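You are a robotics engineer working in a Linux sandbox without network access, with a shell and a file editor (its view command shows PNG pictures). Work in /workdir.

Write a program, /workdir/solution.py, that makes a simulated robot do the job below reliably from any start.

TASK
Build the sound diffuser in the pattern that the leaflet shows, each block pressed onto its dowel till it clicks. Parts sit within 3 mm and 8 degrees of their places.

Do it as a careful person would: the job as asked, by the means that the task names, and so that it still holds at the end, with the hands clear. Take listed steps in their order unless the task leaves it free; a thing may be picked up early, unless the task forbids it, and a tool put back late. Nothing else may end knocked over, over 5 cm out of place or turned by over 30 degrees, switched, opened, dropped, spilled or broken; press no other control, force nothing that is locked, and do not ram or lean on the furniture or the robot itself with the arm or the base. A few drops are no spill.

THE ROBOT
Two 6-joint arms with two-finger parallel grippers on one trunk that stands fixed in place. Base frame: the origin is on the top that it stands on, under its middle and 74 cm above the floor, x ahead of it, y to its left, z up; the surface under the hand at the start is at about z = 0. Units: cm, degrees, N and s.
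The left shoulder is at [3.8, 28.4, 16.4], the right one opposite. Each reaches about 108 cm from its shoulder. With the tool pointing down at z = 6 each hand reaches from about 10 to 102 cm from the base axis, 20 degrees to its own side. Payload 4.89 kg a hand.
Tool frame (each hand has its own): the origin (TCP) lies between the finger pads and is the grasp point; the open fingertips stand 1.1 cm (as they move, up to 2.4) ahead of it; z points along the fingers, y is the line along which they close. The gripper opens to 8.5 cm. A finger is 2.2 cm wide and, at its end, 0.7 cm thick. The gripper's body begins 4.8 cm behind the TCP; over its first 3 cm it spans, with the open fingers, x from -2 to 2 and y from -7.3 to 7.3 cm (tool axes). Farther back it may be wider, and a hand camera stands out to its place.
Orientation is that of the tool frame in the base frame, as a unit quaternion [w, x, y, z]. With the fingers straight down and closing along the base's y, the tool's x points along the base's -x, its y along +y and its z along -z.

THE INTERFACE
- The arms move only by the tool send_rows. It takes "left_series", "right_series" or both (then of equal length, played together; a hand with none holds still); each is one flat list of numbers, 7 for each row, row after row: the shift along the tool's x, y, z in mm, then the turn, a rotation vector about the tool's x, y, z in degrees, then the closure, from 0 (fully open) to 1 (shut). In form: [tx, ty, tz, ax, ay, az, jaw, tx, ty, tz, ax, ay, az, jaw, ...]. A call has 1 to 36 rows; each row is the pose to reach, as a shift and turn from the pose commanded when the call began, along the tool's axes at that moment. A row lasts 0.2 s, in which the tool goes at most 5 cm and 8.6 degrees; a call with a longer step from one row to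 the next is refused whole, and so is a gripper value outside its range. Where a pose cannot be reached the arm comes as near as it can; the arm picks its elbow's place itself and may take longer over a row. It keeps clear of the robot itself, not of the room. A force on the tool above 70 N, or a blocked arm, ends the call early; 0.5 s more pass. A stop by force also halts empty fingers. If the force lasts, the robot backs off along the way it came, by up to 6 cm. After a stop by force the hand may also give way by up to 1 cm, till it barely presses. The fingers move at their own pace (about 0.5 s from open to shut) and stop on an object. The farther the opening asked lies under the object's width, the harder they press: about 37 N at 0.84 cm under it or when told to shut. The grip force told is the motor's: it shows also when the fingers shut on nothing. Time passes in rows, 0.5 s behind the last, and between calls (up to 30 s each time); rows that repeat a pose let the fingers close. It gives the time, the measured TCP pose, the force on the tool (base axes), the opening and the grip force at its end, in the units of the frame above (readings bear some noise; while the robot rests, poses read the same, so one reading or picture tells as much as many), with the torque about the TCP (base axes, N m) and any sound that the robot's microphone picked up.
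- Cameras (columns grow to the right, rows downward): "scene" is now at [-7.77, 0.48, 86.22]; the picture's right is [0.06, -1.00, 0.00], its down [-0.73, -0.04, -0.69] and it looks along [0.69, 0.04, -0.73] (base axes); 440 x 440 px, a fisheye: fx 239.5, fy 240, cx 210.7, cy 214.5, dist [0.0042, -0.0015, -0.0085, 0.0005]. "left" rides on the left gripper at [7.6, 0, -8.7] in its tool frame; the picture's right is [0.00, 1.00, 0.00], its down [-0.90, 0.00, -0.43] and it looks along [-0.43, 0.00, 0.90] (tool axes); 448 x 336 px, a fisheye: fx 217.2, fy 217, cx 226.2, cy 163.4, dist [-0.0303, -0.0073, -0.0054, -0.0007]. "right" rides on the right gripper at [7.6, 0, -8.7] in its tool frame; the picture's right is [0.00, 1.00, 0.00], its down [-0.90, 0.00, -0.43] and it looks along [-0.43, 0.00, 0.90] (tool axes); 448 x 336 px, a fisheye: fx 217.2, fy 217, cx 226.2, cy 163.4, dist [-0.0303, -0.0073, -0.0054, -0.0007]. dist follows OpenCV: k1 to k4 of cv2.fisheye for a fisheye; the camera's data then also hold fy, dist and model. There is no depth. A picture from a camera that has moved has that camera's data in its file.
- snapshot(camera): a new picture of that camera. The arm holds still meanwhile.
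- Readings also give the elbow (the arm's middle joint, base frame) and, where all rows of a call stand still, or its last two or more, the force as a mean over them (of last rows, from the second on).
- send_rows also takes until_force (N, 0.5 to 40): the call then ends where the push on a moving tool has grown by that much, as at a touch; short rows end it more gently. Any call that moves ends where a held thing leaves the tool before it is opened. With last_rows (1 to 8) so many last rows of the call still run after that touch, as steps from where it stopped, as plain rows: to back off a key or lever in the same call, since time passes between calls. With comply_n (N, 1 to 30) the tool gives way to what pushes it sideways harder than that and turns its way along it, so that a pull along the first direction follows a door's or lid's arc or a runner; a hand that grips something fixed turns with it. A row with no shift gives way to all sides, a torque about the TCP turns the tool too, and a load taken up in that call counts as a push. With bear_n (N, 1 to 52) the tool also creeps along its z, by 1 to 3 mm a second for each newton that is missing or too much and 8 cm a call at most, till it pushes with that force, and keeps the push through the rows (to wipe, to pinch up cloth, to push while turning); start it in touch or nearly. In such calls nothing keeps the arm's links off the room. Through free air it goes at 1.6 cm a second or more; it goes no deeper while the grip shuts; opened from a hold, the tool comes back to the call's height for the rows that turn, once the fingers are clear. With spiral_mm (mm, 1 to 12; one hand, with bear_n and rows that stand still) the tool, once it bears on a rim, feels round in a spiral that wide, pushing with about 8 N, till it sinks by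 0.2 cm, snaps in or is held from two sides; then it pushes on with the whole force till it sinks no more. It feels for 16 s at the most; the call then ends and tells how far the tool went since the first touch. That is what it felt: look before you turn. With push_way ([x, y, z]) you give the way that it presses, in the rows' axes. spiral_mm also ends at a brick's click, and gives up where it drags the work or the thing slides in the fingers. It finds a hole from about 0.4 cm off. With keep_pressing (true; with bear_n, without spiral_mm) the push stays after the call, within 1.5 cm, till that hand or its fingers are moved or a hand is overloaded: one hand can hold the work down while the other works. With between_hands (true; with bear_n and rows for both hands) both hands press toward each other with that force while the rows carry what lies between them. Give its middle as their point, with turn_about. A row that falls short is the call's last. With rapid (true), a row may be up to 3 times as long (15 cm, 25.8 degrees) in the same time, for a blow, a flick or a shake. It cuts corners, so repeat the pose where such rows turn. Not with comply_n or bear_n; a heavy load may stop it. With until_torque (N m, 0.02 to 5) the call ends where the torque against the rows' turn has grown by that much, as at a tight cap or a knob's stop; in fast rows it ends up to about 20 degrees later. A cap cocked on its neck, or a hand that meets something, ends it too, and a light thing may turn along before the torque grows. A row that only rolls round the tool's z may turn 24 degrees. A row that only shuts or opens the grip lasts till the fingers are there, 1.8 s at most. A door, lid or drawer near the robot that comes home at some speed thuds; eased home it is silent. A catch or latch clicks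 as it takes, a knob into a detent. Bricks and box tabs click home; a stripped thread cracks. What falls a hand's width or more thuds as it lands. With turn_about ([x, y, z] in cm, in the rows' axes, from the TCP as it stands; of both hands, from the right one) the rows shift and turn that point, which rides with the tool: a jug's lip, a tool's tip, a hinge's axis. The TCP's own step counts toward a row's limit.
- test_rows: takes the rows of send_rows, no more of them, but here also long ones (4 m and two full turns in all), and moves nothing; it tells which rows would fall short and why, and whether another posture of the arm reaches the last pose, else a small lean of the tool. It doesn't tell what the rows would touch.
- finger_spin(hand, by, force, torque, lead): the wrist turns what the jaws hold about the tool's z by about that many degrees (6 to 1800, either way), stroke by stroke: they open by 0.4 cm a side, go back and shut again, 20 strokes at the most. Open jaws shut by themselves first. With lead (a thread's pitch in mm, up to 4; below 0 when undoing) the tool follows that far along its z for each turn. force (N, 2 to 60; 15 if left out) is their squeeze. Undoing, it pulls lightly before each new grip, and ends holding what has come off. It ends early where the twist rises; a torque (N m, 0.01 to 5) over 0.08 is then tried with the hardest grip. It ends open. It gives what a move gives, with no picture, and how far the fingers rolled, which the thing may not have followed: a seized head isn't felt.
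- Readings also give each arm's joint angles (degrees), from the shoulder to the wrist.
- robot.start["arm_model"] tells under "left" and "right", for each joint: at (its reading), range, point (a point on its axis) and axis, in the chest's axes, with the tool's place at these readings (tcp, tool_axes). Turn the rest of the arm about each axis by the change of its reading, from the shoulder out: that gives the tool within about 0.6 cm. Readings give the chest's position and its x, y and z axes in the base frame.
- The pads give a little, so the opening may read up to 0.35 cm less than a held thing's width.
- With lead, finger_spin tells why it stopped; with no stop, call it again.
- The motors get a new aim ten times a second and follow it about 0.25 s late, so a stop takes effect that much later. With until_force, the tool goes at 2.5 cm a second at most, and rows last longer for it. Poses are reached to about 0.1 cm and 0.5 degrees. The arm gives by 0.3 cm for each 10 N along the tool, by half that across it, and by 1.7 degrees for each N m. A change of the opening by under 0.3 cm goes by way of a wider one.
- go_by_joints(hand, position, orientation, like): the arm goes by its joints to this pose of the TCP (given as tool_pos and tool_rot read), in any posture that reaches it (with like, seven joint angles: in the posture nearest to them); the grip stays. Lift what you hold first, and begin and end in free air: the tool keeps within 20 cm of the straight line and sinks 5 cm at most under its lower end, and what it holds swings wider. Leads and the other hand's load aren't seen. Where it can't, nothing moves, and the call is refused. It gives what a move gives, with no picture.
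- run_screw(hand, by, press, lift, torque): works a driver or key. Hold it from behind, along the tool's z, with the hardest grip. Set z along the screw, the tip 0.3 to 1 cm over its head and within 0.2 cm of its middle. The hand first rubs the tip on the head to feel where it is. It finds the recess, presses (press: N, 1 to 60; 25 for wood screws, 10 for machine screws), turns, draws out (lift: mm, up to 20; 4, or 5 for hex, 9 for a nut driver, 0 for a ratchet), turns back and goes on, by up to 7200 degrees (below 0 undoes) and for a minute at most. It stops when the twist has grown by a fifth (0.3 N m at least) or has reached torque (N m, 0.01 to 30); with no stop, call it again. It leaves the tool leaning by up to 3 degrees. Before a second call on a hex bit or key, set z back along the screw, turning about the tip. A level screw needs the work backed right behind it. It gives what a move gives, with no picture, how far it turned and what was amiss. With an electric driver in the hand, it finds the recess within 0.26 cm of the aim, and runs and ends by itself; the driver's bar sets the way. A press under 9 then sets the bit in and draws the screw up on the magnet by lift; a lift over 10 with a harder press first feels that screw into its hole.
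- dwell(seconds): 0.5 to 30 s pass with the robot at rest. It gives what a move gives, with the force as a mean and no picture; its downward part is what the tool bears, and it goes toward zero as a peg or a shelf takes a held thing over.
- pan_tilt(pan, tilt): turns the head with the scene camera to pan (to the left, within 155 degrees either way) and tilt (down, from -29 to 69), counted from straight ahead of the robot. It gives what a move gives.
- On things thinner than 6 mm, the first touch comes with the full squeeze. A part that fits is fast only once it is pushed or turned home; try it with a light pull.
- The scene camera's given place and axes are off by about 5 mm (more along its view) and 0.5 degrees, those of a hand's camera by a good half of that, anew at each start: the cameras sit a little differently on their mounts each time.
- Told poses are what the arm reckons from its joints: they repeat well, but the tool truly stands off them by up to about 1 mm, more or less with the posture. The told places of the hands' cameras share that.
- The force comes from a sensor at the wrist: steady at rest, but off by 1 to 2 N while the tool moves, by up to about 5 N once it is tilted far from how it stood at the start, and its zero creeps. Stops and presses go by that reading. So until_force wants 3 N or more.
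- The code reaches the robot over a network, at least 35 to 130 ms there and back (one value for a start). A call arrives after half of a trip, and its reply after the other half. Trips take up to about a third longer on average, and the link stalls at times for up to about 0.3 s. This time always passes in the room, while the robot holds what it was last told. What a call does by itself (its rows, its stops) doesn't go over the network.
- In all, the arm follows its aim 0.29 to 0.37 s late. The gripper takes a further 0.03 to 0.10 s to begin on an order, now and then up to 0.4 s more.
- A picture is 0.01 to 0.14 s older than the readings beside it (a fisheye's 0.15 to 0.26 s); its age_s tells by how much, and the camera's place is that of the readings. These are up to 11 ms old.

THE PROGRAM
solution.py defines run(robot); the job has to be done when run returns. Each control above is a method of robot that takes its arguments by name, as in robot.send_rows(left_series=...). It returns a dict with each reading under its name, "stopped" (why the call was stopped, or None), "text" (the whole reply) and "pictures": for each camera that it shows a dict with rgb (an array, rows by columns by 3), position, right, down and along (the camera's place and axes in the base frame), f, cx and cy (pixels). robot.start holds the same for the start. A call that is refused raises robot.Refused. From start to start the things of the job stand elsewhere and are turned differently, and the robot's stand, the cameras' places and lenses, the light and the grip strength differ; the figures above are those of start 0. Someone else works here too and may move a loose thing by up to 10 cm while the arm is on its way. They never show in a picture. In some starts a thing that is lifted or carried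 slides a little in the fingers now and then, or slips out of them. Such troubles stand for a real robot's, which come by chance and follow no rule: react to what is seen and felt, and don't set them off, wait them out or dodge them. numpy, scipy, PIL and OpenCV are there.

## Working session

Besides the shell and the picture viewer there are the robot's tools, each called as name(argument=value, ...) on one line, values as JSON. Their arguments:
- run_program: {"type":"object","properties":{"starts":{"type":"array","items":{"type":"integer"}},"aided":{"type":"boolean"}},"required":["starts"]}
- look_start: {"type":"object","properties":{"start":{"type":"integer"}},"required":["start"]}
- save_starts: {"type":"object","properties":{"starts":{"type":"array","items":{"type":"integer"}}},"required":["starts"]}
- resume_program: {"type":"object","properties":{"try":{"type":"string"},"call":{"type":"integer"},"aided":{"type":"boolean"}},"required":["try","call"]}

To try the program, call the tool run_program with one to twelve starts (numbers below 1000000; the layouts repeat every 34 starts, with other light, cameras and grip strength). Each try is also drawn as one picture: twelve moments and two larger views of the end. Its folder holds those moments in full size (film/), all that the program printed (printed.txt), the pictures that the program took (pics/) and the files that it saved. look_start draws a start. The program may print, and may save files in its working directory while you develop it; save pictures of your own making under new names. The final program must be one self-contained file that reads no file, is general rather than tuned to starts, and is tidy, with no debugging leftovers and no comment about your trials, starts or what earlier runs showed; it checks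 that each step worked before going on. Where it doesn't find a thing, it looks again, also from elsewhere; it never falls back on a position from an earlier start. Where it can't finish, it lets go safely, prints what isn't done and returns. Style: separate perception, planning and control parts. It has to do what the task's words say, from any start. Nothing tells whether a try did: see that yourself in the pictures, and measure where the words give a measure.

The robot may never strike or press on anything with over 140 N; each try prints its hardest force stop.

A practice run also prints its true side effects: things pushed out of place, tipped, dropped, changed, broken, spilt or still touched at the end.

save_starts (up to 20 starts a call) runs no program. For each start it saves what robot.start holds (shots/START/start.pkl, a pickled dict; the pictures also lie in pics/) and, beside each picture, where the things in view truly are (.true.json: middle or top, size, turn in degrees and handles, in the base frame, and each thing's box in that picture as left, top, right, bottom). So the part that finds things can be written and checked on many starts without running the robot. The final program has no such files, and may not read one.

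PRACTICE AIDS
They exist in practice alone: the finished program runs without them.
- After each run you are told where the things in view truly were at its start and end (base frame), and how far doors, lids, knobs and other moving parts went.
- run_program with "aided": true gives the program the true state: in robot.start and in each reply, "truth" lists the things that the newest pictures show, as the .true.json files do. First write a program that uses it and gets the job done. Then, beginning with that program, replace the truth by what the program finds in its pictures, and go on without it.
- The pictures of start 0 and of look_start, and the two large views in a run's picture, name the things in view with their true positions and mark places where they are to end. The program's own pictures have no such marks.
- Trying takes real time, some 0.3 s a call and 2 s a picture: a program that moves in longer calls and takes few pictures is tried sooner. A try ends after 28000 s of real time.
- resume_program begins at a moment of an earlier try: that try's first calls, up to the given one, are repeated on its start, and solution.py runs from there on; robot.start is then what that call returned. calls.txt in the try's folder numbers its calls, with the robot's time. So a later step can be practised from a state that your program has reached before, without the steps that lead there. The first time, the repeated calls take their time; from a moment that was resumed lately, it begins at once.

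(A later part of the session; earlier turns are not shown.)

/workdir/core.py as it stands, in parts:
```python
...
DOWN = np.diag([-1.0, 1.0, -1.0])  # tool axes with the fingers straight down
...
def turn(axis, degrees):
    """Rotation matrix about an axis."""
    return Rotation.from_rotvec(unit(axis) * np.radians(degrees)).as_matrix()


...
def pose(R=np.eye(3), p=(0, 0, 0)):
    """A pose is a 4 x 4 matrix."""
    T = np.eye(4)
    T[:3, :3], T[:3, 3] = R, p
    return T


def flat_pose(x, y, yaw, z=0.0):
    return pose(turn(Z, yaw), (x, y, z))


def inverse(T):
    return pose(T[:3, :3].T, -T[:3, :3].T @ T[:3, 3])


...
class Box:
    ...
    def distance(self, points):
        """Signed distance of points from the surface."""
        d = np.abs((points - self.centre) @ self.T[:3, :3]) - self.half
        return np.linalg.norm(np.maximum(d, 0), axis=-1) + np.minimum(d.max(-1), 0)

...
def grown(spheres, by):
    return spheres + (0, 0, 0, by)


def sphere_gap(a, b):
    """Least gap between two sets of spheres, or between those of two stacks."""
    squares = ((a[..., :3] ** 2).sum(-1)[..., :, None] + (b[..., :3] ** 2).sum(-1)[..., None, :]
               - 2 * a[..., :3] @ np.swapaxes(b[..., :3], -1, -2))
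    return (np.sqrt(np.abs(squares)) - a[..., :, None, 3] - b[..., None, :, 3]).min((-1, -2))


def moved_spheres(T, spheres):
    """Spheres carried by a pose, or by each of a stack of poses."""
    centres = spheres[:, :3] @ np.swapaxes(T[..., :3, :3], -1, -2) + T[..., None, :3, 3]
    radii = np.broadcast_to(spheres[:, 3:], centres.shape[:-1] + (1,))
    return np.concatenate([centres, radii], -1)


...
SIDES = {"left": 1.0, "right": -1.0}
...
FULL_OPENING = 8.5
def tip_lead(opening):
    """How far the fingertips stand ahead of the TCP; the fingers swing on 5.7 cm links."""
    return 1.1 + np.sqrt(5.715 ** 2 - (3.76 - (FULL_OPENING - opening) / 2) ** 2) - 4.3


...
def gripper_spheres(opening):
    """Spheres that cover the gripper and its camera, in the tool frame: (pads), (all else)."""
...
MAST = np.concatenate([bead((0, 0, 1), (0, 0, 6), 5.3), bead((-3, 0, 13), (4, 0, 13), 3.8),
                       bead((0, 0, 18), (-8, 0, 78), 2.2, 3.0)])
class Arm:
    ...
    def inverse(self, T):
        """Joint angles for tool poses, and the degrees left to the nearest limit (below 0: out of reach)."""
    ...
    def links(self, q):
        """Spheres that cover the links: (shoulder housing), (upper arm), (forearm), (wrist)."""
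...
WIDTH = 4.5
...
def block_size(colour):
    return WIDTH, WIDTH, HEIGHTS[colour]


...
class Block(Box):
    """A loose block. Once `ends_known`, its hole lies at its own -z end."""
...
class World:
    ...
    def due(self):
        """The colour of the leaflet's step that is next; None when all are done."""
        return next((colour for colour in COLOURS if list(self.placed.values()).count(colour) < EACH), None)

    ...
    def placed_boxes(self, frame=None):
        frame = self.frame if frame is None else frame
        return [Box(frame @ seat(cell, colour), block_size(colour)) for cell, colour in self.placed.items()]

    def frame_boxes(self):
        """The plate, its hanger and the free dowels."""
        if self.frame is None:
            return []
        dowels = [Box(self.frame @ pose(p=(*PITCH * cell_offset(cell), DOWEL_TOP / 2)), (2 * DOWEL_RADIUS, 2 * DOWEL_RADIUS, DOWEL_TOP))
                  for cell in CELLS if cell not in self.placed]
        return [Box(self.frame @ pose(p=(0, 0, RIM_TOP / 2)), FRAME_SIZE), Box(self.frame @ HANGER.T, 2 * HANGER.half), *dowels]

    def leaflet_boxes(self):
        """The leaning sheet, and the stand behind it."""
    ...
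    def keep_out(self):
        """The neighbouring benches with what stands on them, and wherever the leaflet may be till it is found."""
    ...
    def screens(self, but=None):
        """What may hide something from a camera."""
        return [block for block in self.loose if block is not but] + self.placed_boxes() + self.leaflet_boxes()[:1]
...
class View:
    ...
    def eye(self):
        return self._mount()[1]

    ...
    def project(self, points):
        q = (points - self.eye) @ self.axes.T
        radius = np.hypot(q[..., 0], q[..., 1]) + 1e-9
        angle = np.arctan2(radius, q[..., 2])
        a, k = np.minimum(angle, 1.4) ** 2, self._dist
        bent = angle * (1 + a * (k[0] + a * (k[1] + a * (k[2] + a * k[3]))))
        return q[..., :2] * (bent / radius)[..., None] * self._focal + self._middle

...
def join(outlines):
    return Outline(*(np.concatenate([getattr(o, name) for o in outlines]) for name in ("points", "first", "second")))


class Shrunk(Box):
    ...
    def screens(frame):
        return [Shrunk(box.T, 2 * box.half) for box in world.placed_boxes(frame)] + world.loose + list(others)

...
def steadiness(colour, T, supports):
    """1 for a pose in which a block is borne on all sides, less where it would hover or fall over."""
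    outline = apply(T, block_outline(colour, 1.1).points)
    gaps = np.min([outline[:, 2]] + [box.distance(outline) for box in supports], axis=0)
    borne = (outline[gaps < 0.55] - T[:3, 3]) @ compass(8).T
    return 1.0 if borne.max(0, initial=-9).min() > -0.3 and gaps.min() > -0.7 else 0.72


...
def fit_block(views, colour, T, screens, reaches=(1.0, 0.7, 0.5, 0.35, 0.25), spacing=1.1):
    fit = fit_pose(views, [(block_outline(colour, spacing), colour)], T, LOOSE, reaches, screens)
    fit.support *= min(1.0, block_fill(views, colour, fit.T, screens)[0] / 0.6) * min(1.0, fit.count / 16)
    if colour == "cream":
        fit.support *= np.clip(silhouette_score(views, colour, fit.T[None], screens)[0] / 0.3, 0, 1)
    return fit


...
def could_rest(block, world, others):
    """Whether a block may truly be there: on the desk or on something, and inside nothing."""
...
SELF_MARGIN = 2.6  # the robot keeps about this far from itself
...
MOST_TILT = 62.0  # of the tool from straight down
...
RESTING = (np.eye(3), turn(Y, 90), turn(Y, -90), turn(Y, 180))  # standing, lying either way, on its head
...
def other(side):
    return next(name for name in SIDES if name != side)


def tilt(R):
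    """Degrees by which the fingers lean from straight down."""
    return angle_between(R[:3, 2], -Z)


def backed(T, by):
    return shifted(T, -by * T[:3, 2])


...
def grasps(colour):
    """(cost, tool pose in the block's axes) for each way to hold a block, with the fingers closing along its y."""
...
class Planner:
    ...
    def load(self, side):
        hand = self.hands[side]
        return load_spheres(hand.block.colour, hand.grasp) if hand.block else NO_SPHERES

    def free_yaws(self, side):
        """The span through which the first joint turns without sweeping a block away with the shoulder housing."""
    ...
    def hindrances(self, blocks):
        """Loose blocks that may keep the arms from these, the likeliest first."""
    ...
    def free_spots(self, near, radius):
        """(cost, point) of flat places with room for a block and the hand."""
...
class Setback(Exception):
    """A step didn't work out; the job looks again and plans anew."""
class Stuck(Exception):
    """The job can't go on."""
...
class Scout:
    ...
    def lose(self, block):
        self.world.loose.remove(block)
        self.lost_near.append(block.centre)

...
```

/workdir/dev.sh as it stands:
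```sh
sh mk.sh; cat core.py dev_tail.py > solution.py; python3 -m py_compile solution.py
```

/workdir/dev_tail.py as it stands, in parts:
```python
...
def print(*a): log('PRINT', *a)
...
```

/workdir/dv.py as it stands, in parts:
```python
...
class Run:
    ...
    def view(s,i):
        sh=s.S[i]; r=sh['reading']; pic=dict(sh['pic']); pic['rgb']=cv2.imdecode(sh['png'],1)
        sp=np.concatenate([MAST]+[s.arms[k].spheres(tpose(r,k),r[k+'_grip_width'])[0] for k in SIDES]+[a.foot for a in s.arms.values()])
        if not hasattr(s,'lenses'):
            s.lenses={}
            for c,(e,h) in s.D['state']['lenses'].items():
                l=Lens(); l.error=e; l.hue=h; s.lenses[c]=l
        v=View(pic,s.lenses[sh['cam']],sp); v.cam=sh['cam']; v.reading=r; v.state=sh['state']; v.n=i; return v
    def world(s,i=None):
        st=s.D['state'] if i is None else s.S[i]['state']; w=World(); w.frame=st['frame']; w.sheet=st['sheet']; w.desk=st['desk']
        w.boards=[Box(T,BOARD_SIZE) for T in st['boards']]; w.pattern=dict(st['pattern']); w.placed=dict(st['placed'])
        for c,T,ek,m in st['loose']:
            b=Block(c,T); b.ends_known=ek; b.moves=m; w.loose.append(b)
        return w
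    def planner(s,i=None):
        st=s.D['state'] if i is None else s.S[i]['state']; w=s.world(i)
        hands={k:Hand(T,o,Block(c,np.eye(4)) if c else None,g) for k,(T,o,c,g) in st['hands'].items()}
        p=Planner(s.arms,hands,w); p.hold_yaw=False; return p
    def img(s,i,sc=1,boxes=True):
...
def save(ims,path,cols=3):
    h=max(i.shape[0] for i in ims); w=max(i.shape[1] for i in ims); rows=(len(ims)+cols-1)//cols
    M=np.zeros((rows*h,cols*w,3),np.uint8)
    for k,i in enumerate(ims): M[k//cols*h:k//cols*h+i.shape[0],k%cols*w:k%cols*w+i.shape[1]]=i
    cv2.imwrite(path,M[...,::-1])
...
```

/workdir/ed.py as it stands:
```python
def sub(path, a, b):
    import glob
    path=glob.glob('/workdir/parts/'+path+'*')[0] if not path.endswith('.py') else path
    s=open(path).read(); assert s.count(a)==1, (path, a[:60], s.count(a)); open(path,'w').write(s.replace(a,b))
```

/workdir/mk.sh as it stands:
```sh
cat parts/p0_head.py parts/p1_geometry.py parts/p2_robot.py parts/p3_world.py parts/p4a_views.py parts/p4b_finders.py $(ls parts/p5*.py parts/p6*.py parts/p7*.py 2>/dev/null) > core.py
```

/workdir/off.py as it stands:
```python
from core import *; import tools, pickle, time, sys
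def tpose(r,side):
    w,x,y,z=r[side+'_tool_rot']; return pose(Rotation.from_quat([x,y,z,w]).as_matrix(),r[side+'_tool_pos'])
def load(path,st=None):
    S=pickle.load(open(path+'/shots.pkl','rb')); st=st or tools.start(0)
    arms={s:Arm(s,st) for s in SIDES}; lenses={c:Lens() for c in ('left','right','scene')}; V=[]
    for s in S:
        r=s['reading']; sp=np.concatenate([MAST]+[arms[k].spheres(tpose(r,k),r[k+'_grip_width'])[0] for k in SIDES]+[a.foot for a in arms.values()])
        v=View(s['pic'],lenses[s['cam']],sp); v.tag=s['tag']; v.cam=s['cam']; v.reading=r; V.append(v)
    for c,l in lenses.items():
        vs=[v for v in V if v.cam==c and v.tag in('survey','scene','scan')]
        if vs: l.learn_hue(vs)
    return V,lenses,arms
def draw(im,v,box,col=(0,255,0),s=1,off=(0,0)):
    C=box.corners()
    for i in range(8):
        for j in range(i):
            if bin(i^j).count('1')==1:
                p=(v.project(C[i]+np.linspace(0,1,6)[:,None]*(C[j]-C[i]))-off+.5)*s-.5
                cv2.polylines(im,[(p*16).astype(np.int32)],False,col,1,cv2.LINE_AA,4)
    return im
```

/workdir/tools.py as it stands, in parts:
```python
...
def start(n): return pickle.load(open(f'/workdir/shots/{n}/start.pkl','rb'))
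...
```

View /workdir/v/a.png

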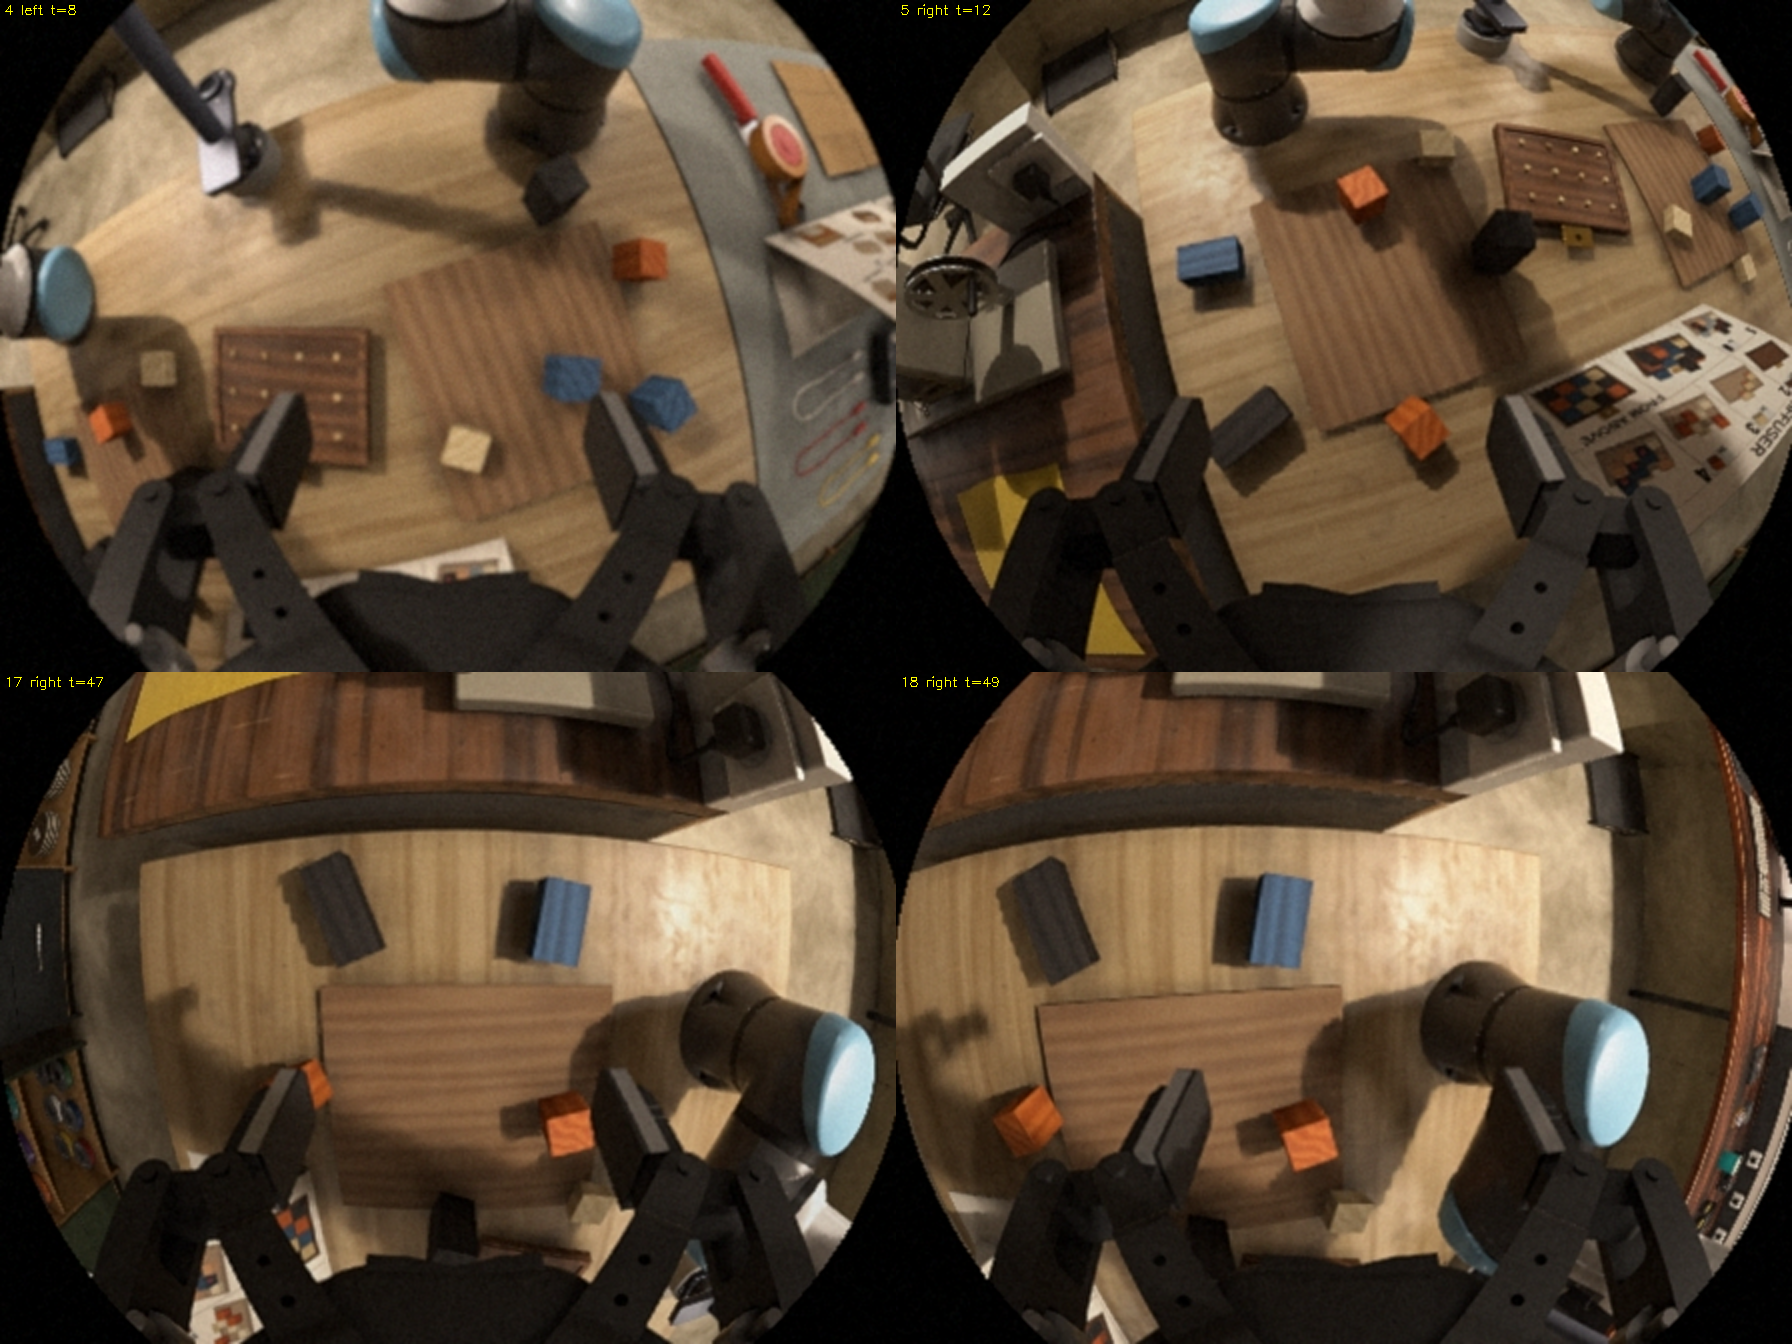

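View /workdir/v/b.png

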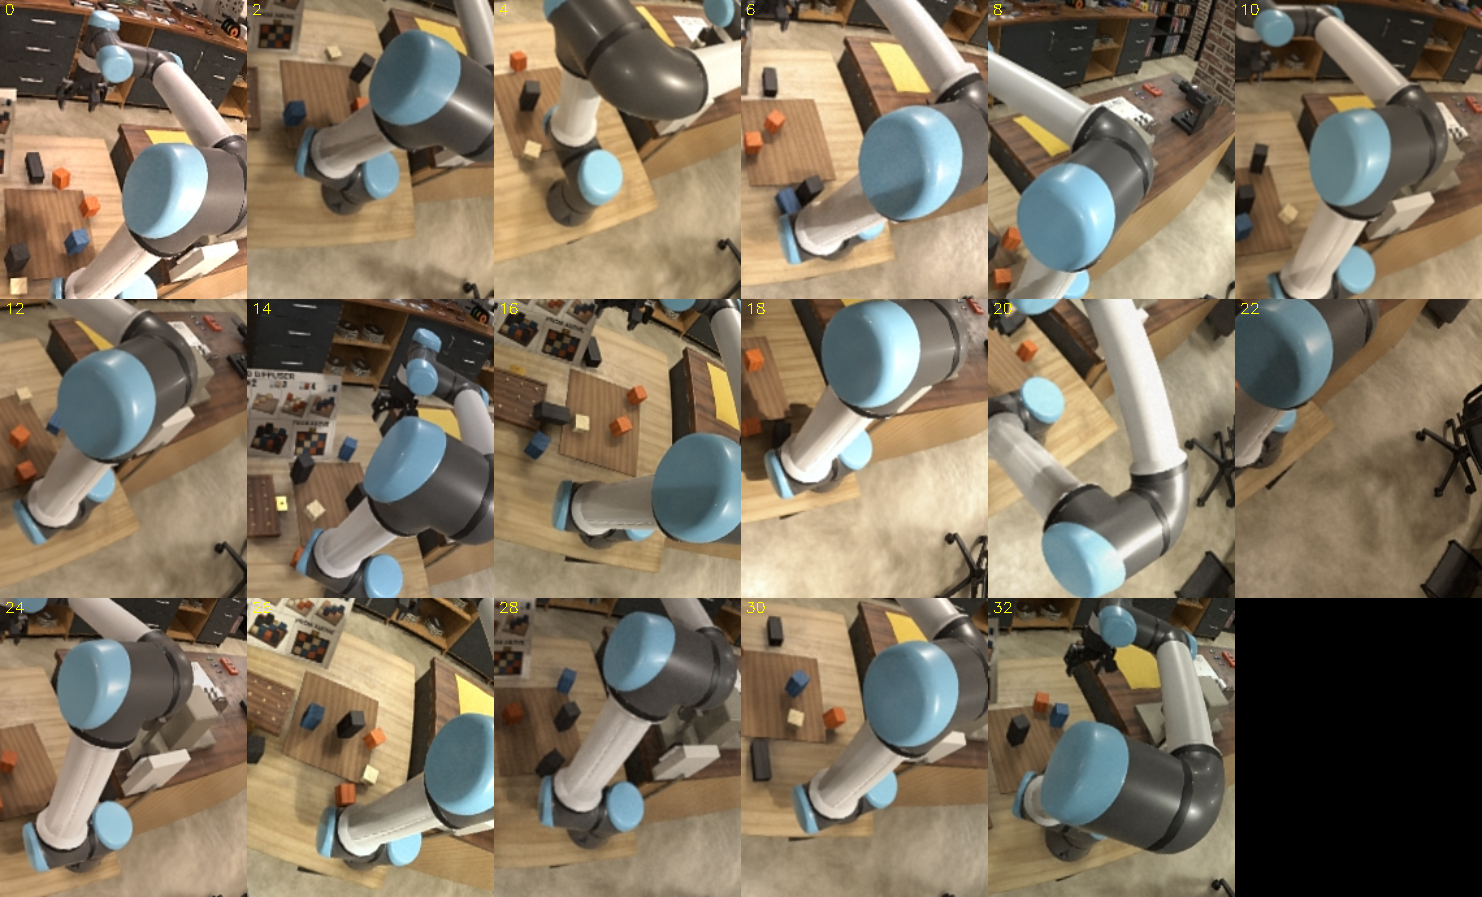

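```bash
cd /workdir && cat > tri.py <<'E'
from dv import *
def tri(obs):
    f=lambda p: np.concatenate([v.project(p[None])[0]-np.array(px) for v,px in obs])
    r=least_squares(f,[15,-65,20.]); return r.x, np.abs(r.fun).max()
if __name__=='__main__':
    R=Run('013_start3'); V={i:R.view(i) for i in (5,17,18)}
    c=lambda x,y,ox,oy:((x-ox)/2,(y-oy)/2)
    print(tri([(V[5],c(1028,103,896,0)),(V[18],c(1622,752,896,672)),(V[17],c(850,778,0,672))]))
    print(tri([(V[5],c(1035,120,896,0)),(V[18],c(1590,750,896,672)),(V[17],c(825,770,0,672))]))
    print('bench corner',tri([(V[5],c(1094,173,896,0)),(V[18],c(1468,796,896,672)),(V[17],c(728,812,0,672))]))
    print('desk corner',tri([(V[5],c(1132,110,896,0)),(V[18],c(1538,855,896,672)),(V[17],c(790,870,0,672))]))
    print('bench far',[ (z,least_squares(lambda p:V[17].project(np.array([[*p,z]]))[0]-c(100,838,0,672),[60,-60]).x) for z in (12,)])
E
python3 tri.py
```

```text
(array([ 15.81, -64.77,  28.43]), np.float64(0.9144443368084723))
(array([ 13.23, -66.92,  23.97]), np.float64(1.8717488088326917))
bench corner (array([ 14.72, -65.36,  11.01]), np.float64(0.9119079631462199))
desk corner (array([ -5.53, -63.42,  -0.43]), np.float64(0.6664229092853589))
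bench far [(12, array([ 75.47, -64.76]))]
```

```bash
cd /workdir && cat > bind.py <<'E'
from dv import *
import collections
def terms(p,side,T,opening,but):
    arm=p.arms[side]; q,spare=arm.inverse(T); poses=T[None]
    housing,upper,fore,wrist=arm.links(q); pads,rest=gripper_spheres(round(opening,1))
    hand=moved_spheres(poses,np.concatenate([pads,grown(rest,0.2)]))[0]; links=grown(np.concatenate([upper,fore,wrist],1),1.0)[0]
    out={'floor':(hand[:,2]-hand[:,3]).min()}
    w=p.world
    for name,boxes in (('loose',[b for b in w.loose if b is not but]),('frame',w.frame_boxes()),('placed',w.placed_boxes()),('leaf',w.leaflet_boxes()),('board',w.boards),('keep',w.keep_out())):
        for i,b in enumerate(boxes):
            for k,s in (('H',hand),('L',links)):
                d=(b.distance(s[:,:3])-s[:,3]).min(); key=name+(str(i) if name in('leaf','keep') else '')+k; out[key]=min(out.get(key,9),d)
    bare=moved_spheres(poses,np.concatenate(gripper_spheres(FULL_OPENING)))
    ends=np.concatenate([grown(bare,SELF_MARGIN),grown(wrist,SELF_MARGIN+1.5)],1)
    out['foot']=sphere_gap(np.concatenate([ends,grown(fore,SELF_MARGIN+1)],1),np.concatenate([grown(MAST,-1.0),arm.foot,p.arms[other(side)].foot]))[0]
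    out['housing']=sphere_gap(ends,np.concatenate([housing,upper[:,:6]],1))[0]; out['fore']=sphere_gap(bare,fore)[0]-1.5; out['upmast']=sphere_gap(upper,MAST)[0]-1
    return {k:round(float(v),1) for k,v in out.items() if v<0.3},spare[0],q[0]
def report(p,b,n=10,most=75):
    rows=[]
    for side in SIDES:
        for cost,g in grasps(b.colour):
            for spin in (0,90,180,270):
                T=b.T@flat_pose(0,0,spin)@g
                if tilt(T)>most: continue
                t,sp,q=terms(p,side,T,5.6,b)
                if sp>-8: rows.append((min(min(t.values(),default=0.3),sp/3),side,round(tilt(T)),round(tilt(g)),round(sp),t,q.round().tolist()))
    for r in sorted(rows,key=lambda r:-r[0])[:n]: print(*r[1:])
if __name__=='__main__':
    R=Run(sys.argv[1]); p=R.planner(None if sys.argv[2]=='-' else int(sys.argv[2]))
    print(p.world.desk, p.world.sheet[:3,3], [p.free_yaws(s) for s in SIDES])
    for b in p.world.loose:
        if b.colour==p.world.due(): print(b.colour,b.centre,b.T[:3,2],b.ends_known); report(p,b)
E
python3 bind.py 013_start2 -; python3 bind.py 013_start7 -; python3 - <<'E'
import tools
st=tools.start(0); print(st['arm_model']['right']['range'])
E
```

```text
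(np.float64(-69.0), np.float64(48.0)) [ 52.  -11.3   0. ] [(np.float64(-126.0), np.float64(126.0)), (np.float64(-126.0), np.float64(126.0))]
orange [ 14.57 -56.38   2.25] [0.67 0.74 0.  ] False
right 32 122 1 {} [-125.0, -23.0, 156.0, 100.0, 86.0, -174.0]
right 32 122 1 {} [-125.0, -25.0, 155.0, 98.0, 86.0, -174.0]
right 32 122 1 {'keep0H': 0.0} [-125.0, -22.0, 155.0, 101.0, 86.0, -174.0]
right 32 122 1 {'keep0H': 0.0} [-125.0, -23.0, 154.0, 99.0, 86.0, -174.0]
left 45 45 27 {'foot': -0.7, 'upmast': -0.4} [67.0, 71.0, 39.0, 133.0, 50.0, -57.0]
left 45 45 29 {'foot': -0.7, 'upmast': -0.0} [67.0, 70.0, 41.0, 133.0, 50.0, -57.0]
left 45 45 27 {'foot': -0.7, 'upmast': -0.4} [67.0, 71.0, 39.0, 133.0, 50.0, 123.0]
left 45 45 29 {'foot': -0.7, 'upmast': -0.0} [67.0, 70.0, 41.0, 133.0, 50.0, 123.0]
left 45 45 27 {'foot': -0.9, 'upmast': -0.3} [67.0, 71.0, 39.0, 133.0, 50.0, -57.0]
left 45 45 29 {'foot': -0.9, 'upmast': -0.0} [67.0, 70.0, 41.0, 134.0, 50.0, -57.0]
(np.float64(-63.5), np.float64(53.5)) [56.1  1.5  0. ] [(np.float64(-126.0), np.float64(126.0)), (np.float64(-126.0), np.float64(126.0))]
blue [ 56.43 -22.22   2.6 ] [ 0.82 -0.56 -0.14] True
right 66 32 49 {} [-6.0, 53.0, 69.0, 58.0, 67.0, 17.0]
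right 66 32 49 {} [-6.0, 52.0, 69.0, 57.0, 67.0, 17.0]
left 37 135 6 {'leaf0H': 0.1} [43.0, 43.0, 96.0, 176.0, 91.0, -169.0]
right 66 32 49 {'leaf1H': 0.1} [-5.0, 52.0, 71.0, 59.0, 67.0, 17.0]
right 66 32 49 {'leaf1H': 0.1} [-5.0, 51.0, 70.0, 58.0, 67.0, 17.0]
right 53 45 18 {'floor': 0.2, 'leaf1H': 0.1} [-4.0, 45.0, 77.0, 72.0, 70.0, -157.0]
right 53 45 18 {'leaf1H': 0.1} [-4.0, 45.0, 77.0, 71.0, 70.0, -157.0]
right 53 45 52 {'leaf1H': 0.1} [-4.0, 45.0, 77.0, 72.0, 70.0, 23.0]
right 53 45 52 {'leaf1H': 0.1} [-4.0, 45.0, 77.0, 71.0, 70.0, 23.0]
right 37 135 38 {'leaf0H': 0.1} [24.0, 25.0, 126.0, 168.0, 123.0, -130.0]
[[-170.0, 170.0], [-95.0, 112.0], [0.0, 0.0], [2.0, 164.0], [-66.0, 273.0], [-170.0, 170.0], [-175.0, 175.0]]
```

```bash
cd /workdir && python3 - <<'E'
import json,glob,numpy as np
for s in range(34):
    seen={}
    for f in sorted(glob.glob(f'shots/{s}/pics/*.true.json')):
        d=json.load(open(f))
        for t in (d if isinstance(d,list) else d.get('things',d)): seen[tuple(t['centre'])]=t
    T=list(seen.values()); B=[t for t in T if t['name']=='diffuser block']
    out=[]
    for t in B:
        c=np.array(t['centre']); r=min(np.hypot(c[0]-6,c[1]-42),np.hypot(c[0]-6,c[1]+42))
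        if r<21: out.append(f"h{t['size'][2]}({c[0]},{c[1]}) r{r:.0f} t{t['tilt']}")
    L=[t['centre'][:2] for t in T if 'leaflet' in t['name']]
    print(s,len(B),L,'; '.join(out))
E
```

```text
0 12 [[62.4, 4.4]] h3.0(23.8,31.3) r21 t0
1 10 [[62.5, -10.6]] 
2 12 [[61.4, -9.9]] h5.5(14.7,-56.4) r17 t90; h10.5(20.2,-37.1) r15 t0
3 12 [[67.6, -3.2]] h10.5(19.4,35.7) r15 t0
4 12 [] h3.0(23.3,-34.6) r19 t0; h5.5(24.1,-45.6) r18 t0
5 12 [[65.8, -8.3]] h5.5(18.7,-28.0) r19 t0
6 12 [[67.3, -3.1]] h8.0(26.4,38.6) r21 t0; h8.0(16.2,-29.6) r16 t90; h10.5(18.8,-35.3) r14 t0
7 12 [[65.7, 2.0]] h3.0(24.4,-38.6) r19 t0
8 12 [[66.3, -1.1]] h5.5(19.1,-34.5) r15 t0
9 11 [[66.7, 7.7]] h5.5(23.2,-37.3) r18 t0
10 12 [[67.8, 16.6]] 
11 12 [[66.5, 7.3]] h3.0(18.5,-30.4) r17 t0; h8.0(18.9,37.4) r14 t17; h8.0(18.3,46.3) r13 t0
12 12 [[61.4, -1.2]] h3.0(24.6,43.5) r19 t18; h5.5(18.4,-32.3) r16 t0; h5.5(25.1,35.0) r20 t0
13 12 [[68.1, 5.0]] h5.5(22.9,40.2) r17 t0
14 12 [[65.6, -24.5]] h5.5(18.6,-28.3) r19 t0
15 12 [[67.1, -1.2]] h10.5(14.8,29.9) r15 t90
16 12 [[65.2, -6.4]] h5.5(20.3,27.1) r21 t18
17 12 [[66.7, 7.8]] h8.0(25.0,41.6) r19 t0; h8.0(19.5,32.2) r17 t16
18 12 [[65.8, 7.6]] h3.0(19.7,27.5) r20 t0; h10.5(15.2,-31.3) r14 t90; h10.5(23.0,45.3) r17 t0
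19 12 [[66.8, -7.5]] 
20 12 [[61.5, -7.5]] h8.0(15.2,-31.1) r14 t0
21 12 [[65.4, -1.8]] h8.0(20.1,41.2) r14 t0; h10.5(15.3,-29.1) r16 t90
22 12 [[66.1, -2.4]] h3.0(23.9,-32.3) r20 t0; h5.5(24.2,-47.9) r19 t0
23 12 [[66.9, -9.1]] h10.5(25.3,-37.5) r20 t0
24 11 [[66.0, 2.9]] h8.0(19.0,42.7) r13 t0
25 12 [[66.5, -12.3]] h3.0(19.3,-36.0) r15 t0; h5.5(19.4,29.5) r18 t12; h10.5(14.1,-26.5) r17 t90
26 12 [[66.4, 4.7]] h3.0(25.0,50.2) r21 t0; h3.0(26.0,-37.3) r21 t0; h5.5(17.8,-31.2) r16 t90; h5.5(19.6,37.0) r14 t0
27 12 [[66.8, -9.8]] h10.5(13.8,30.6) r14 t90; h10.5(23.6,-42.3) r18 t0
28 12 [[66.0, -6.9]] h8.0(19.2,27.2) r20 t13; h5.5(25.5,45.4) r20 t0; h10.5(22.4,-28.9) r21 t0
29 12 [[56.7, 8.8]] h5.5(8.7,-21.4) r21 t0; h8.0(18.0,27.2) r19 t0; h8.0(18.1,-37.0) r13 t0; h5.5(21.0,42.8) r15 t19
30 12 [[67.4, 15.2]] 
31 12 [[66.8, 9.3]] 
32 12 [[67.5, -11.4]] h10.5(26.0,-40.8) r20 t0
33 11 [[62.8, -8.6]] h3.0(21.7,30.7) r19 t0; h3.0(24.1,42.5) r18 t18; h5.5(22.5,-34.6) r18 t0
```

```bash
cd /workdir && python3 - <<'E'
from bind import *
R=Run('013_start2'); p=R.planner(None)
b=[b for b in p.world.loose if b.colour=='orange'][0]
for pitch in range(30,151,10):
  for flip in (0,180):
    for spin in (0,90,180,270):
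        Rg=turn(Y,pitch)@DOWN@turn(Z,flip)
        g=backed(pose(Rg,(0,0,0)),tip_lead(WIDTH)-1.0)
        T=b.T@flat_pose(0,0,spin)@g
        if tilt(T)>65: continue
        t,sp,q=terms(p,'right',T,5.6,b)
        print(pitch,flip,round(tilt(T)),round(sp),t,q.round().tolist())
print('lengthwise')
ax=b.T[:3,2]
for a in range(-60,61,15):
    for flip in (0,180):
        z=turn(ax,a)@-Z; Rt=np.stack([np.cross(ax,z),ax,z],1)@turn(Z,flip)
        T=backed(pose(Rt,b.centre),0.3)
        t,sp,q=terms(p,'right',T,7,b); print(a,flip,round(sp),t,q.round().tolist())
E
```

```text
30 0 60 -3 {'floor': -1.4, 'boardH': -2.5, 'foot': -4.4, 'housing': -6.1} [-30.0, 14.0, 167.0, 161.0, 148.0, 113.0]
30 180 60 -3 {'foot': -4.4, 'housing': -6.1, 'fore': 0.3} [-30.0, 14.0, 167.0, 161.0, 148.0, -67.0]
40 0 50 -6 {'boardH': -0.1, 'foot': -7.1, 'housing': -8.5} [-38.0, 7.0, 170.0, 172.0, 140.0, 97.0]
40 180 50 -6 {'foot': -7.1, 'housing': -8.5} [-38.0, 7.0, 170.0, 172.0, 140.0, -83.0]
50 0 40 -9 {'foot': -9.2, 'housing': -9.8} [-49.0, -8.0, 173.0, 171.0, 130.0, 81.0]
50 180 40 -9 {'foot': -9.2, 'housing': -9.8} [-49.0, -8.0, 173.0, 171.0, 130.0, -99.0]
60 0 30 -9 {'foot': -10.0, 'housing': -9.3} [-65.0, -34.0, 173.0, 151.0, 118.0, 64.0]
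60 180 30 -9 {'foot': -10.0, 'housing': -9.3} [-65.0, -34.0, 173.0, 151.0, 118.0, -116.0]
70 0 20 -7 {'foot': -8.8, 'housing': -7.9, 'upmast': -1.4} [-83.0, -60.0, 171.0, 124.0, 105.0, 47.0]
70 180 20 -7 {'foot': -8.8, 'housing': -7.9, 'upmast': -1.4} [-83.0, -60.0, 171.0, 124.0, 105.0, -133.0]
80 0 10 -3 {'foot': -6.8, 'housing': -5.8} [-101.0, -70.0, 167.0, 106.0, 95.0, 31.0]
80 180 10 -3 {'foot': -6.8, 'housing': -5.8} [-101.0, -70.0, 167.0, 106.0, 95.0, -149.0]
90 0 0 -1 {'foot': -5.0, 'housing': -7.0} [-112.0, -65.0, 165.0, 99.0, 90.0, 20.0]
90 180 0 -1 {'foot': -5.0, 'housing': -4.1} [-112.0, -65.0, 165.0, 99.0, 90.0, -160.0]
100 0 10 2 {'foot': -3.3, 'housing': -7.7} [-119.0, -54.0, 162.0, 99.0, 88.0, 13.0]
100 180 10 2 {'foot': -3.3, 'housing': -2.8} [-119.0, -54.0, 162.0, 99.0, 88.0, -167.0]
110 0 20 4 {'foot': -1.3, 'housing': -6.9} [-122.0, -40.0, 160.0, 100.0, 87.0, 9.0]
110 180 20 4 {'foot': -1.3, 'housing': -1.0} [-122.0, -40.0, 160.0, 100.0, 87.0, -171.0]
120 0 30 7 {'housing': -5.2} [-124.0, -27.0, 157.0, 100.0, 86.0, 7.0]
120 180 30 2 {} [-124.0, -27.0, 157.0, 100.0, 86.0, -173.0]
130 0 40 11 {'keep0L': 0.0, 'keep1L': -0.7, 'housing': -3.1} [-126.0, -15.0, 153.0, 99.0, 86.0, 5.0]
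130 180 40 0 {'keep0L': 0.0, 'keep1L': -0.7} [-126.0, -15.0, 153.0, 99.0, 86.0, -175.0]
140 0 50 15 {'keep0H': -1.2, 'keep0L': -2.4, 'keep1L': -3.2, 'housing': -1.0} [-126.0, -3.0, 149.0, 96.0, 85.0, 4.0]
140 180 50 -1 {'keep0H': -1.2, 'keep0L': -2.4, 'keep1L': -3.2} [-126.0, -3.0, 149.0, 96.0, 85.0, -176.0]
150 0 60 18 {'keep0H': -2.6, 'keep0L': -5.4, 'keep1L': -5.3} [-127.0, 7.0, 146.0, 93.0, 85.0, 3.0]
150 180 60 -2 {'floor': -1.4, 'keep0H': -2.6, 'keep0L': -5.4, 'keep1L': -5.3} [-127.0, 7.0, 146.0, 93.0, 85.0, -177.0]
lengthwise
-60 0 -99 {'floor': -1.9, 'keep0L': -10.6, 'keep1L': -9.1, 'foot': -7.3, 'housing': -13.0} [-269.0, -110.0, 169.0, 9.0, 129.0, 152.0]
-60 180 -99 {'keep0L': -10.6, 'keep1L': -9.1, 'foot': -7.3, 'housing': -13.0, 'fore': -0.5} [-269.0, -110.0, 169.0, 9.0, 129.0, -28.0]
-45 0 -68 {'keep0L': -11.9, 'keep1L': -15.0, 'foot': -6.3, 'housing': -12.1} [-238.0, -102.0, 163.0, 17.0, 101.0, 169.0]
-45 180 -68 {'keep0L': -11.9, 'keep1L': -15.0, 'foot': -5.8, 'housing': -12.1, 'fore': -1.3} [-238.0, -102.0, 163.0, 17.0, 101.0, -11.0]
-30 0 -15 {'looseL': -7.4, 'boardL': -3.7, 'foot': -4.5, 'housing': -11.4} [-185.0, -106.0, 160.0, 30.0, 72.0, -146.0]
-30 180 -15 {'looseL': -7.4, 'boardL': -3.7, 'foot': -3.3, 'housing': -11.4} [-185.0, -106.0, 160.0, 30.0, 72.0, 34.0]
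-15 0 -15 {'looseL': -6.7, 'boardL': -6.4, 'foot': -3.2, 'housing': -12.4} [-159.0, -110.0, 160.0, 43.0, 77.0, -117.0]
-15 180 -15 {'looseL': -6.7, 'boardL': -6.4, 'foot': -1.1, 'housing': -12.4} [-159.0, -110.0, 160.0, 43.0, 77.0, 63.0]
0 0 -2 {'foot': -5.9, 'housing': -4.9} [-112.0, -65.0, 166.0, 102.0, 90.0, -70.0]
0 180 -2 {'foot': -5.9, 'housing': -4.9} [-112.0, -65.0, 166.0, 102.0, 90.0, 110.0]
15 0 4 {'foot': -1.6, 'housing': -2.0} [-90.0, -29.0, 160.0, 121.0, 101.0, -47.0]
15 180 4 {'foot': -1.6, 'housing': -2.0} [-90.0, -29.0, 160.0, 121.0, 101.0, 133.0]
30 0 12 {} [-80.0, -11.0, 152.0, 116.0, 108.0, -34.0]
30 180 12 {} [-80.0, -11.0, 152.0, 116.0, 108.0, 146.0]
45 0 20 {'keep0L': -0.5, 'keep1L': -0.3} [-74.0, 2.0, 144.0, 106.0, 112.0, -24.0]
45 180 19 {'keep0L': -0.5, 'keep1L': -0.3} [-74.0, 2.0, 144.0, 106.0, 112.0, 156.0]
60 0 27 {'keep0H': -1.1, 'keep0L': -4.8, 'keep1L': -3.1} [-71.0, 15.0, 137.0, 95.0, 114.0, -15.0]
60 180 10 {'floor': -1.9, 'keep0H': -1.1, 'keep0L': -4.8, 'keep1L': -3.1} [-71.0, 15.0, 137.0, 95.0, 114.0, 165.0]
```

```bash
cd /workdir && python3 - <<'E'
from ed import sub
sub('p3','''        zones = [((-20, -150, 0), (100, right, 12.5)), ((-20, -150, 0), (100, right - 5, 31)),
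''','''        zones = [((-20, -150, 0), (100, right, 12.5)), ((-20, -150, 0), (100, right - 5, 31)), ((2, -150, 0), (23, right - 1, 29.5)),
''')
sub('p5','''        for R in RESTING:
            if tilt(R @ hand.grasp[:3, :3]) > MOST_TILT + 8:
                continue
''','''        for R in (*RESTING, DOWN @ hand.grasp[:3, :3].T):
            if tilt(R @ hand.grasp[:3, :3]) > MOST_TILT + 10:
                continue
''')
sub('p5','''            options = [(cost, pose(turn(Z, yaw) @ R, spot + extent[2] * Z) @ hand.grasp)
''','''            rise = max(extent[2], tip_lead(WIDTH) + 0.35 - R[2] @ hand.grasp[:3, 3])
            options = [(cost, pose(turn(Z, yaw) @ R, spot + rise * Z) @ hand.grasp)
''')
sub('p5','''                 + 0.3 * np.maximum(32 - to_base, 0) + 0.025 * np.linalg.norm(spots[:, :2] - near[:2], axis=1))
''','''                 + 0.3 * np.maximum(32 - to_base, 0) + 0.025 * np.linalg.norm(spots[:, :2] - near[:2], axis=1))
        for block in world.loose:
            if block.colour == world.due() != colour:
                costs += 0.25 * np.maximum(20 - block.distance(spots), 0)
''')
sub('p5','def free_spots(self, near, radius):','def free_spots(self, colour, near, radius):')
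sub('p5','"""(cost, point) of flat places with room for a block and the hand."""','"""(cost, point) of flat places with room for a block and the hand, out of the way of the blocks that are due."""')
sub('p5','self.free_spots(hand.T[:3, 3], np.hypot(*extent[:2])) for yaw in range(0, 360, 30)]','self.free_spots(hand.block.colour, hand.T[:3, 3], np.hypot(*extent[:2]))\n                       for yaw in range(0, 360, 30)]')
sub('p7','''        if fit.support < 0.5:
            self.lose(block)
            raise Setback(f"a {block.colour} block isn't where it was")
''','''        if fit.support < 0.5 or not could_rest(Block(block.colour, fit.T), world, screens):
            self.lose(block)
            raise Setback(f"the {block.colour} block isn't where it was")
''')
sub('p4b','''def could_rest(block, world, others):''','''def could_rest(block, world, screens):''')
sub('p4b','things = others + world.screens() + world.frame_boxes()','things = screens + world.frame_boxes()')
sub('p4b','could_rest(block, world, found)','could_rest(block, world, screens)')
sub('p7','''        if not move:
            raise Stuck(f"no {self.world.due()} block can be found or reached")
''','''        if not move:
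            self.fresh_looks += 1
            if self.fresh_looks > 2:
                raise Stuck(f"no {self.world.due()} block can be found or reached")
            scout.doubt_all()
            return
''')
sub('p7','''        self.misses = 0  # of the held block at the dowel
''','''        self.misses = 0  # of the held block at the dowel
        self.fresh_looks = 0  # at the whole desk, since a block last clicked home
''')
sub('p7','''        self.world.placed[cell], hand.block = hand.block.colour, None
''','''        self.world.placed[cell], hand.block, self.fresh_looks = hand.block.colour, None, 0
''')
sub('p7','''    def find_blocks(self):''','''    def doubt_all(self):
        """Has the blocks that are due, and all that may be in their way, looked at anew."""
        due = [block for block in self.world.loose if block.colour == self.world.due()]
        for block in due + (self.planner.hindrances(due) if due else []):
            block.examined, block.support = False, 0.0
        self.unfound = 0

    def find_blocks(self):''')
sub('p7','''print(f"A {hand.block.colour} block has slipped''','''print(f"The {hand.block.colour} block has slipped''')
E
./dev.sh; ./tl 013_start1 60 2000 | grep -iE "orange\[1[3-9]" | head
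```

```text
[308 p44] pick (right, orange[17.16 -47.33 3.85] t0 s0.92, 7.4, tilt, 32, pitch, 32) 0.4s
[318 p45] tracked orange[14.42 -45.92 0.24] t90 s0.92 False 1bash: ./dev.sh: Permission denied
```

```bash
cd /workdir && chmod +x dev.sh mk.sh; ./dev.sh; python3 - <<'E'
from dv import *
R=Run('013_start1'); v=R.view(44); w=R.world(44)
b=min(w.loose,key=lambda b:np.linalg.norm(b.centre-(17,-47,4)))
sc=w.screens(b); sup=sc+w.boards+w.frame_boxes()
im=R.img(44,2)
for Rr in [np.eye(3),turn(X,90),turn(Y,90)]:
    f=fit_block([v],b.colour,b.T@pose(Rr),sc,(0.8,0.6,0.4,0.3,0.25),0.7); print(f.support,f.count,f.T[:3,3],f.T[:3,2],steadiness(b.colour,f.T,sup))
    draw(im,v,Box(f.T,block_size(b.colour)),(255,0,255),2)
save([im],'v/a.png',1); print(v.eye)
E
grep -n -i "orange\|5.5" runs/013_start1/printed.txt | head -3
```

```text
0.8094699047505856 13 [ 17.13 -47.28   3.8 ] [-0.   -0.02  1.  ] 1.0
0.9945483453133527 17 [ 14.52 -45.97   0.32] [0.47 0.88 0.01] 0.72
0.8099183291196823 13 [ 16.7  -47.05   3.33] [-0.88  0.47  0.02] 0.72
[ 30.82 -54.24  14.53]
```

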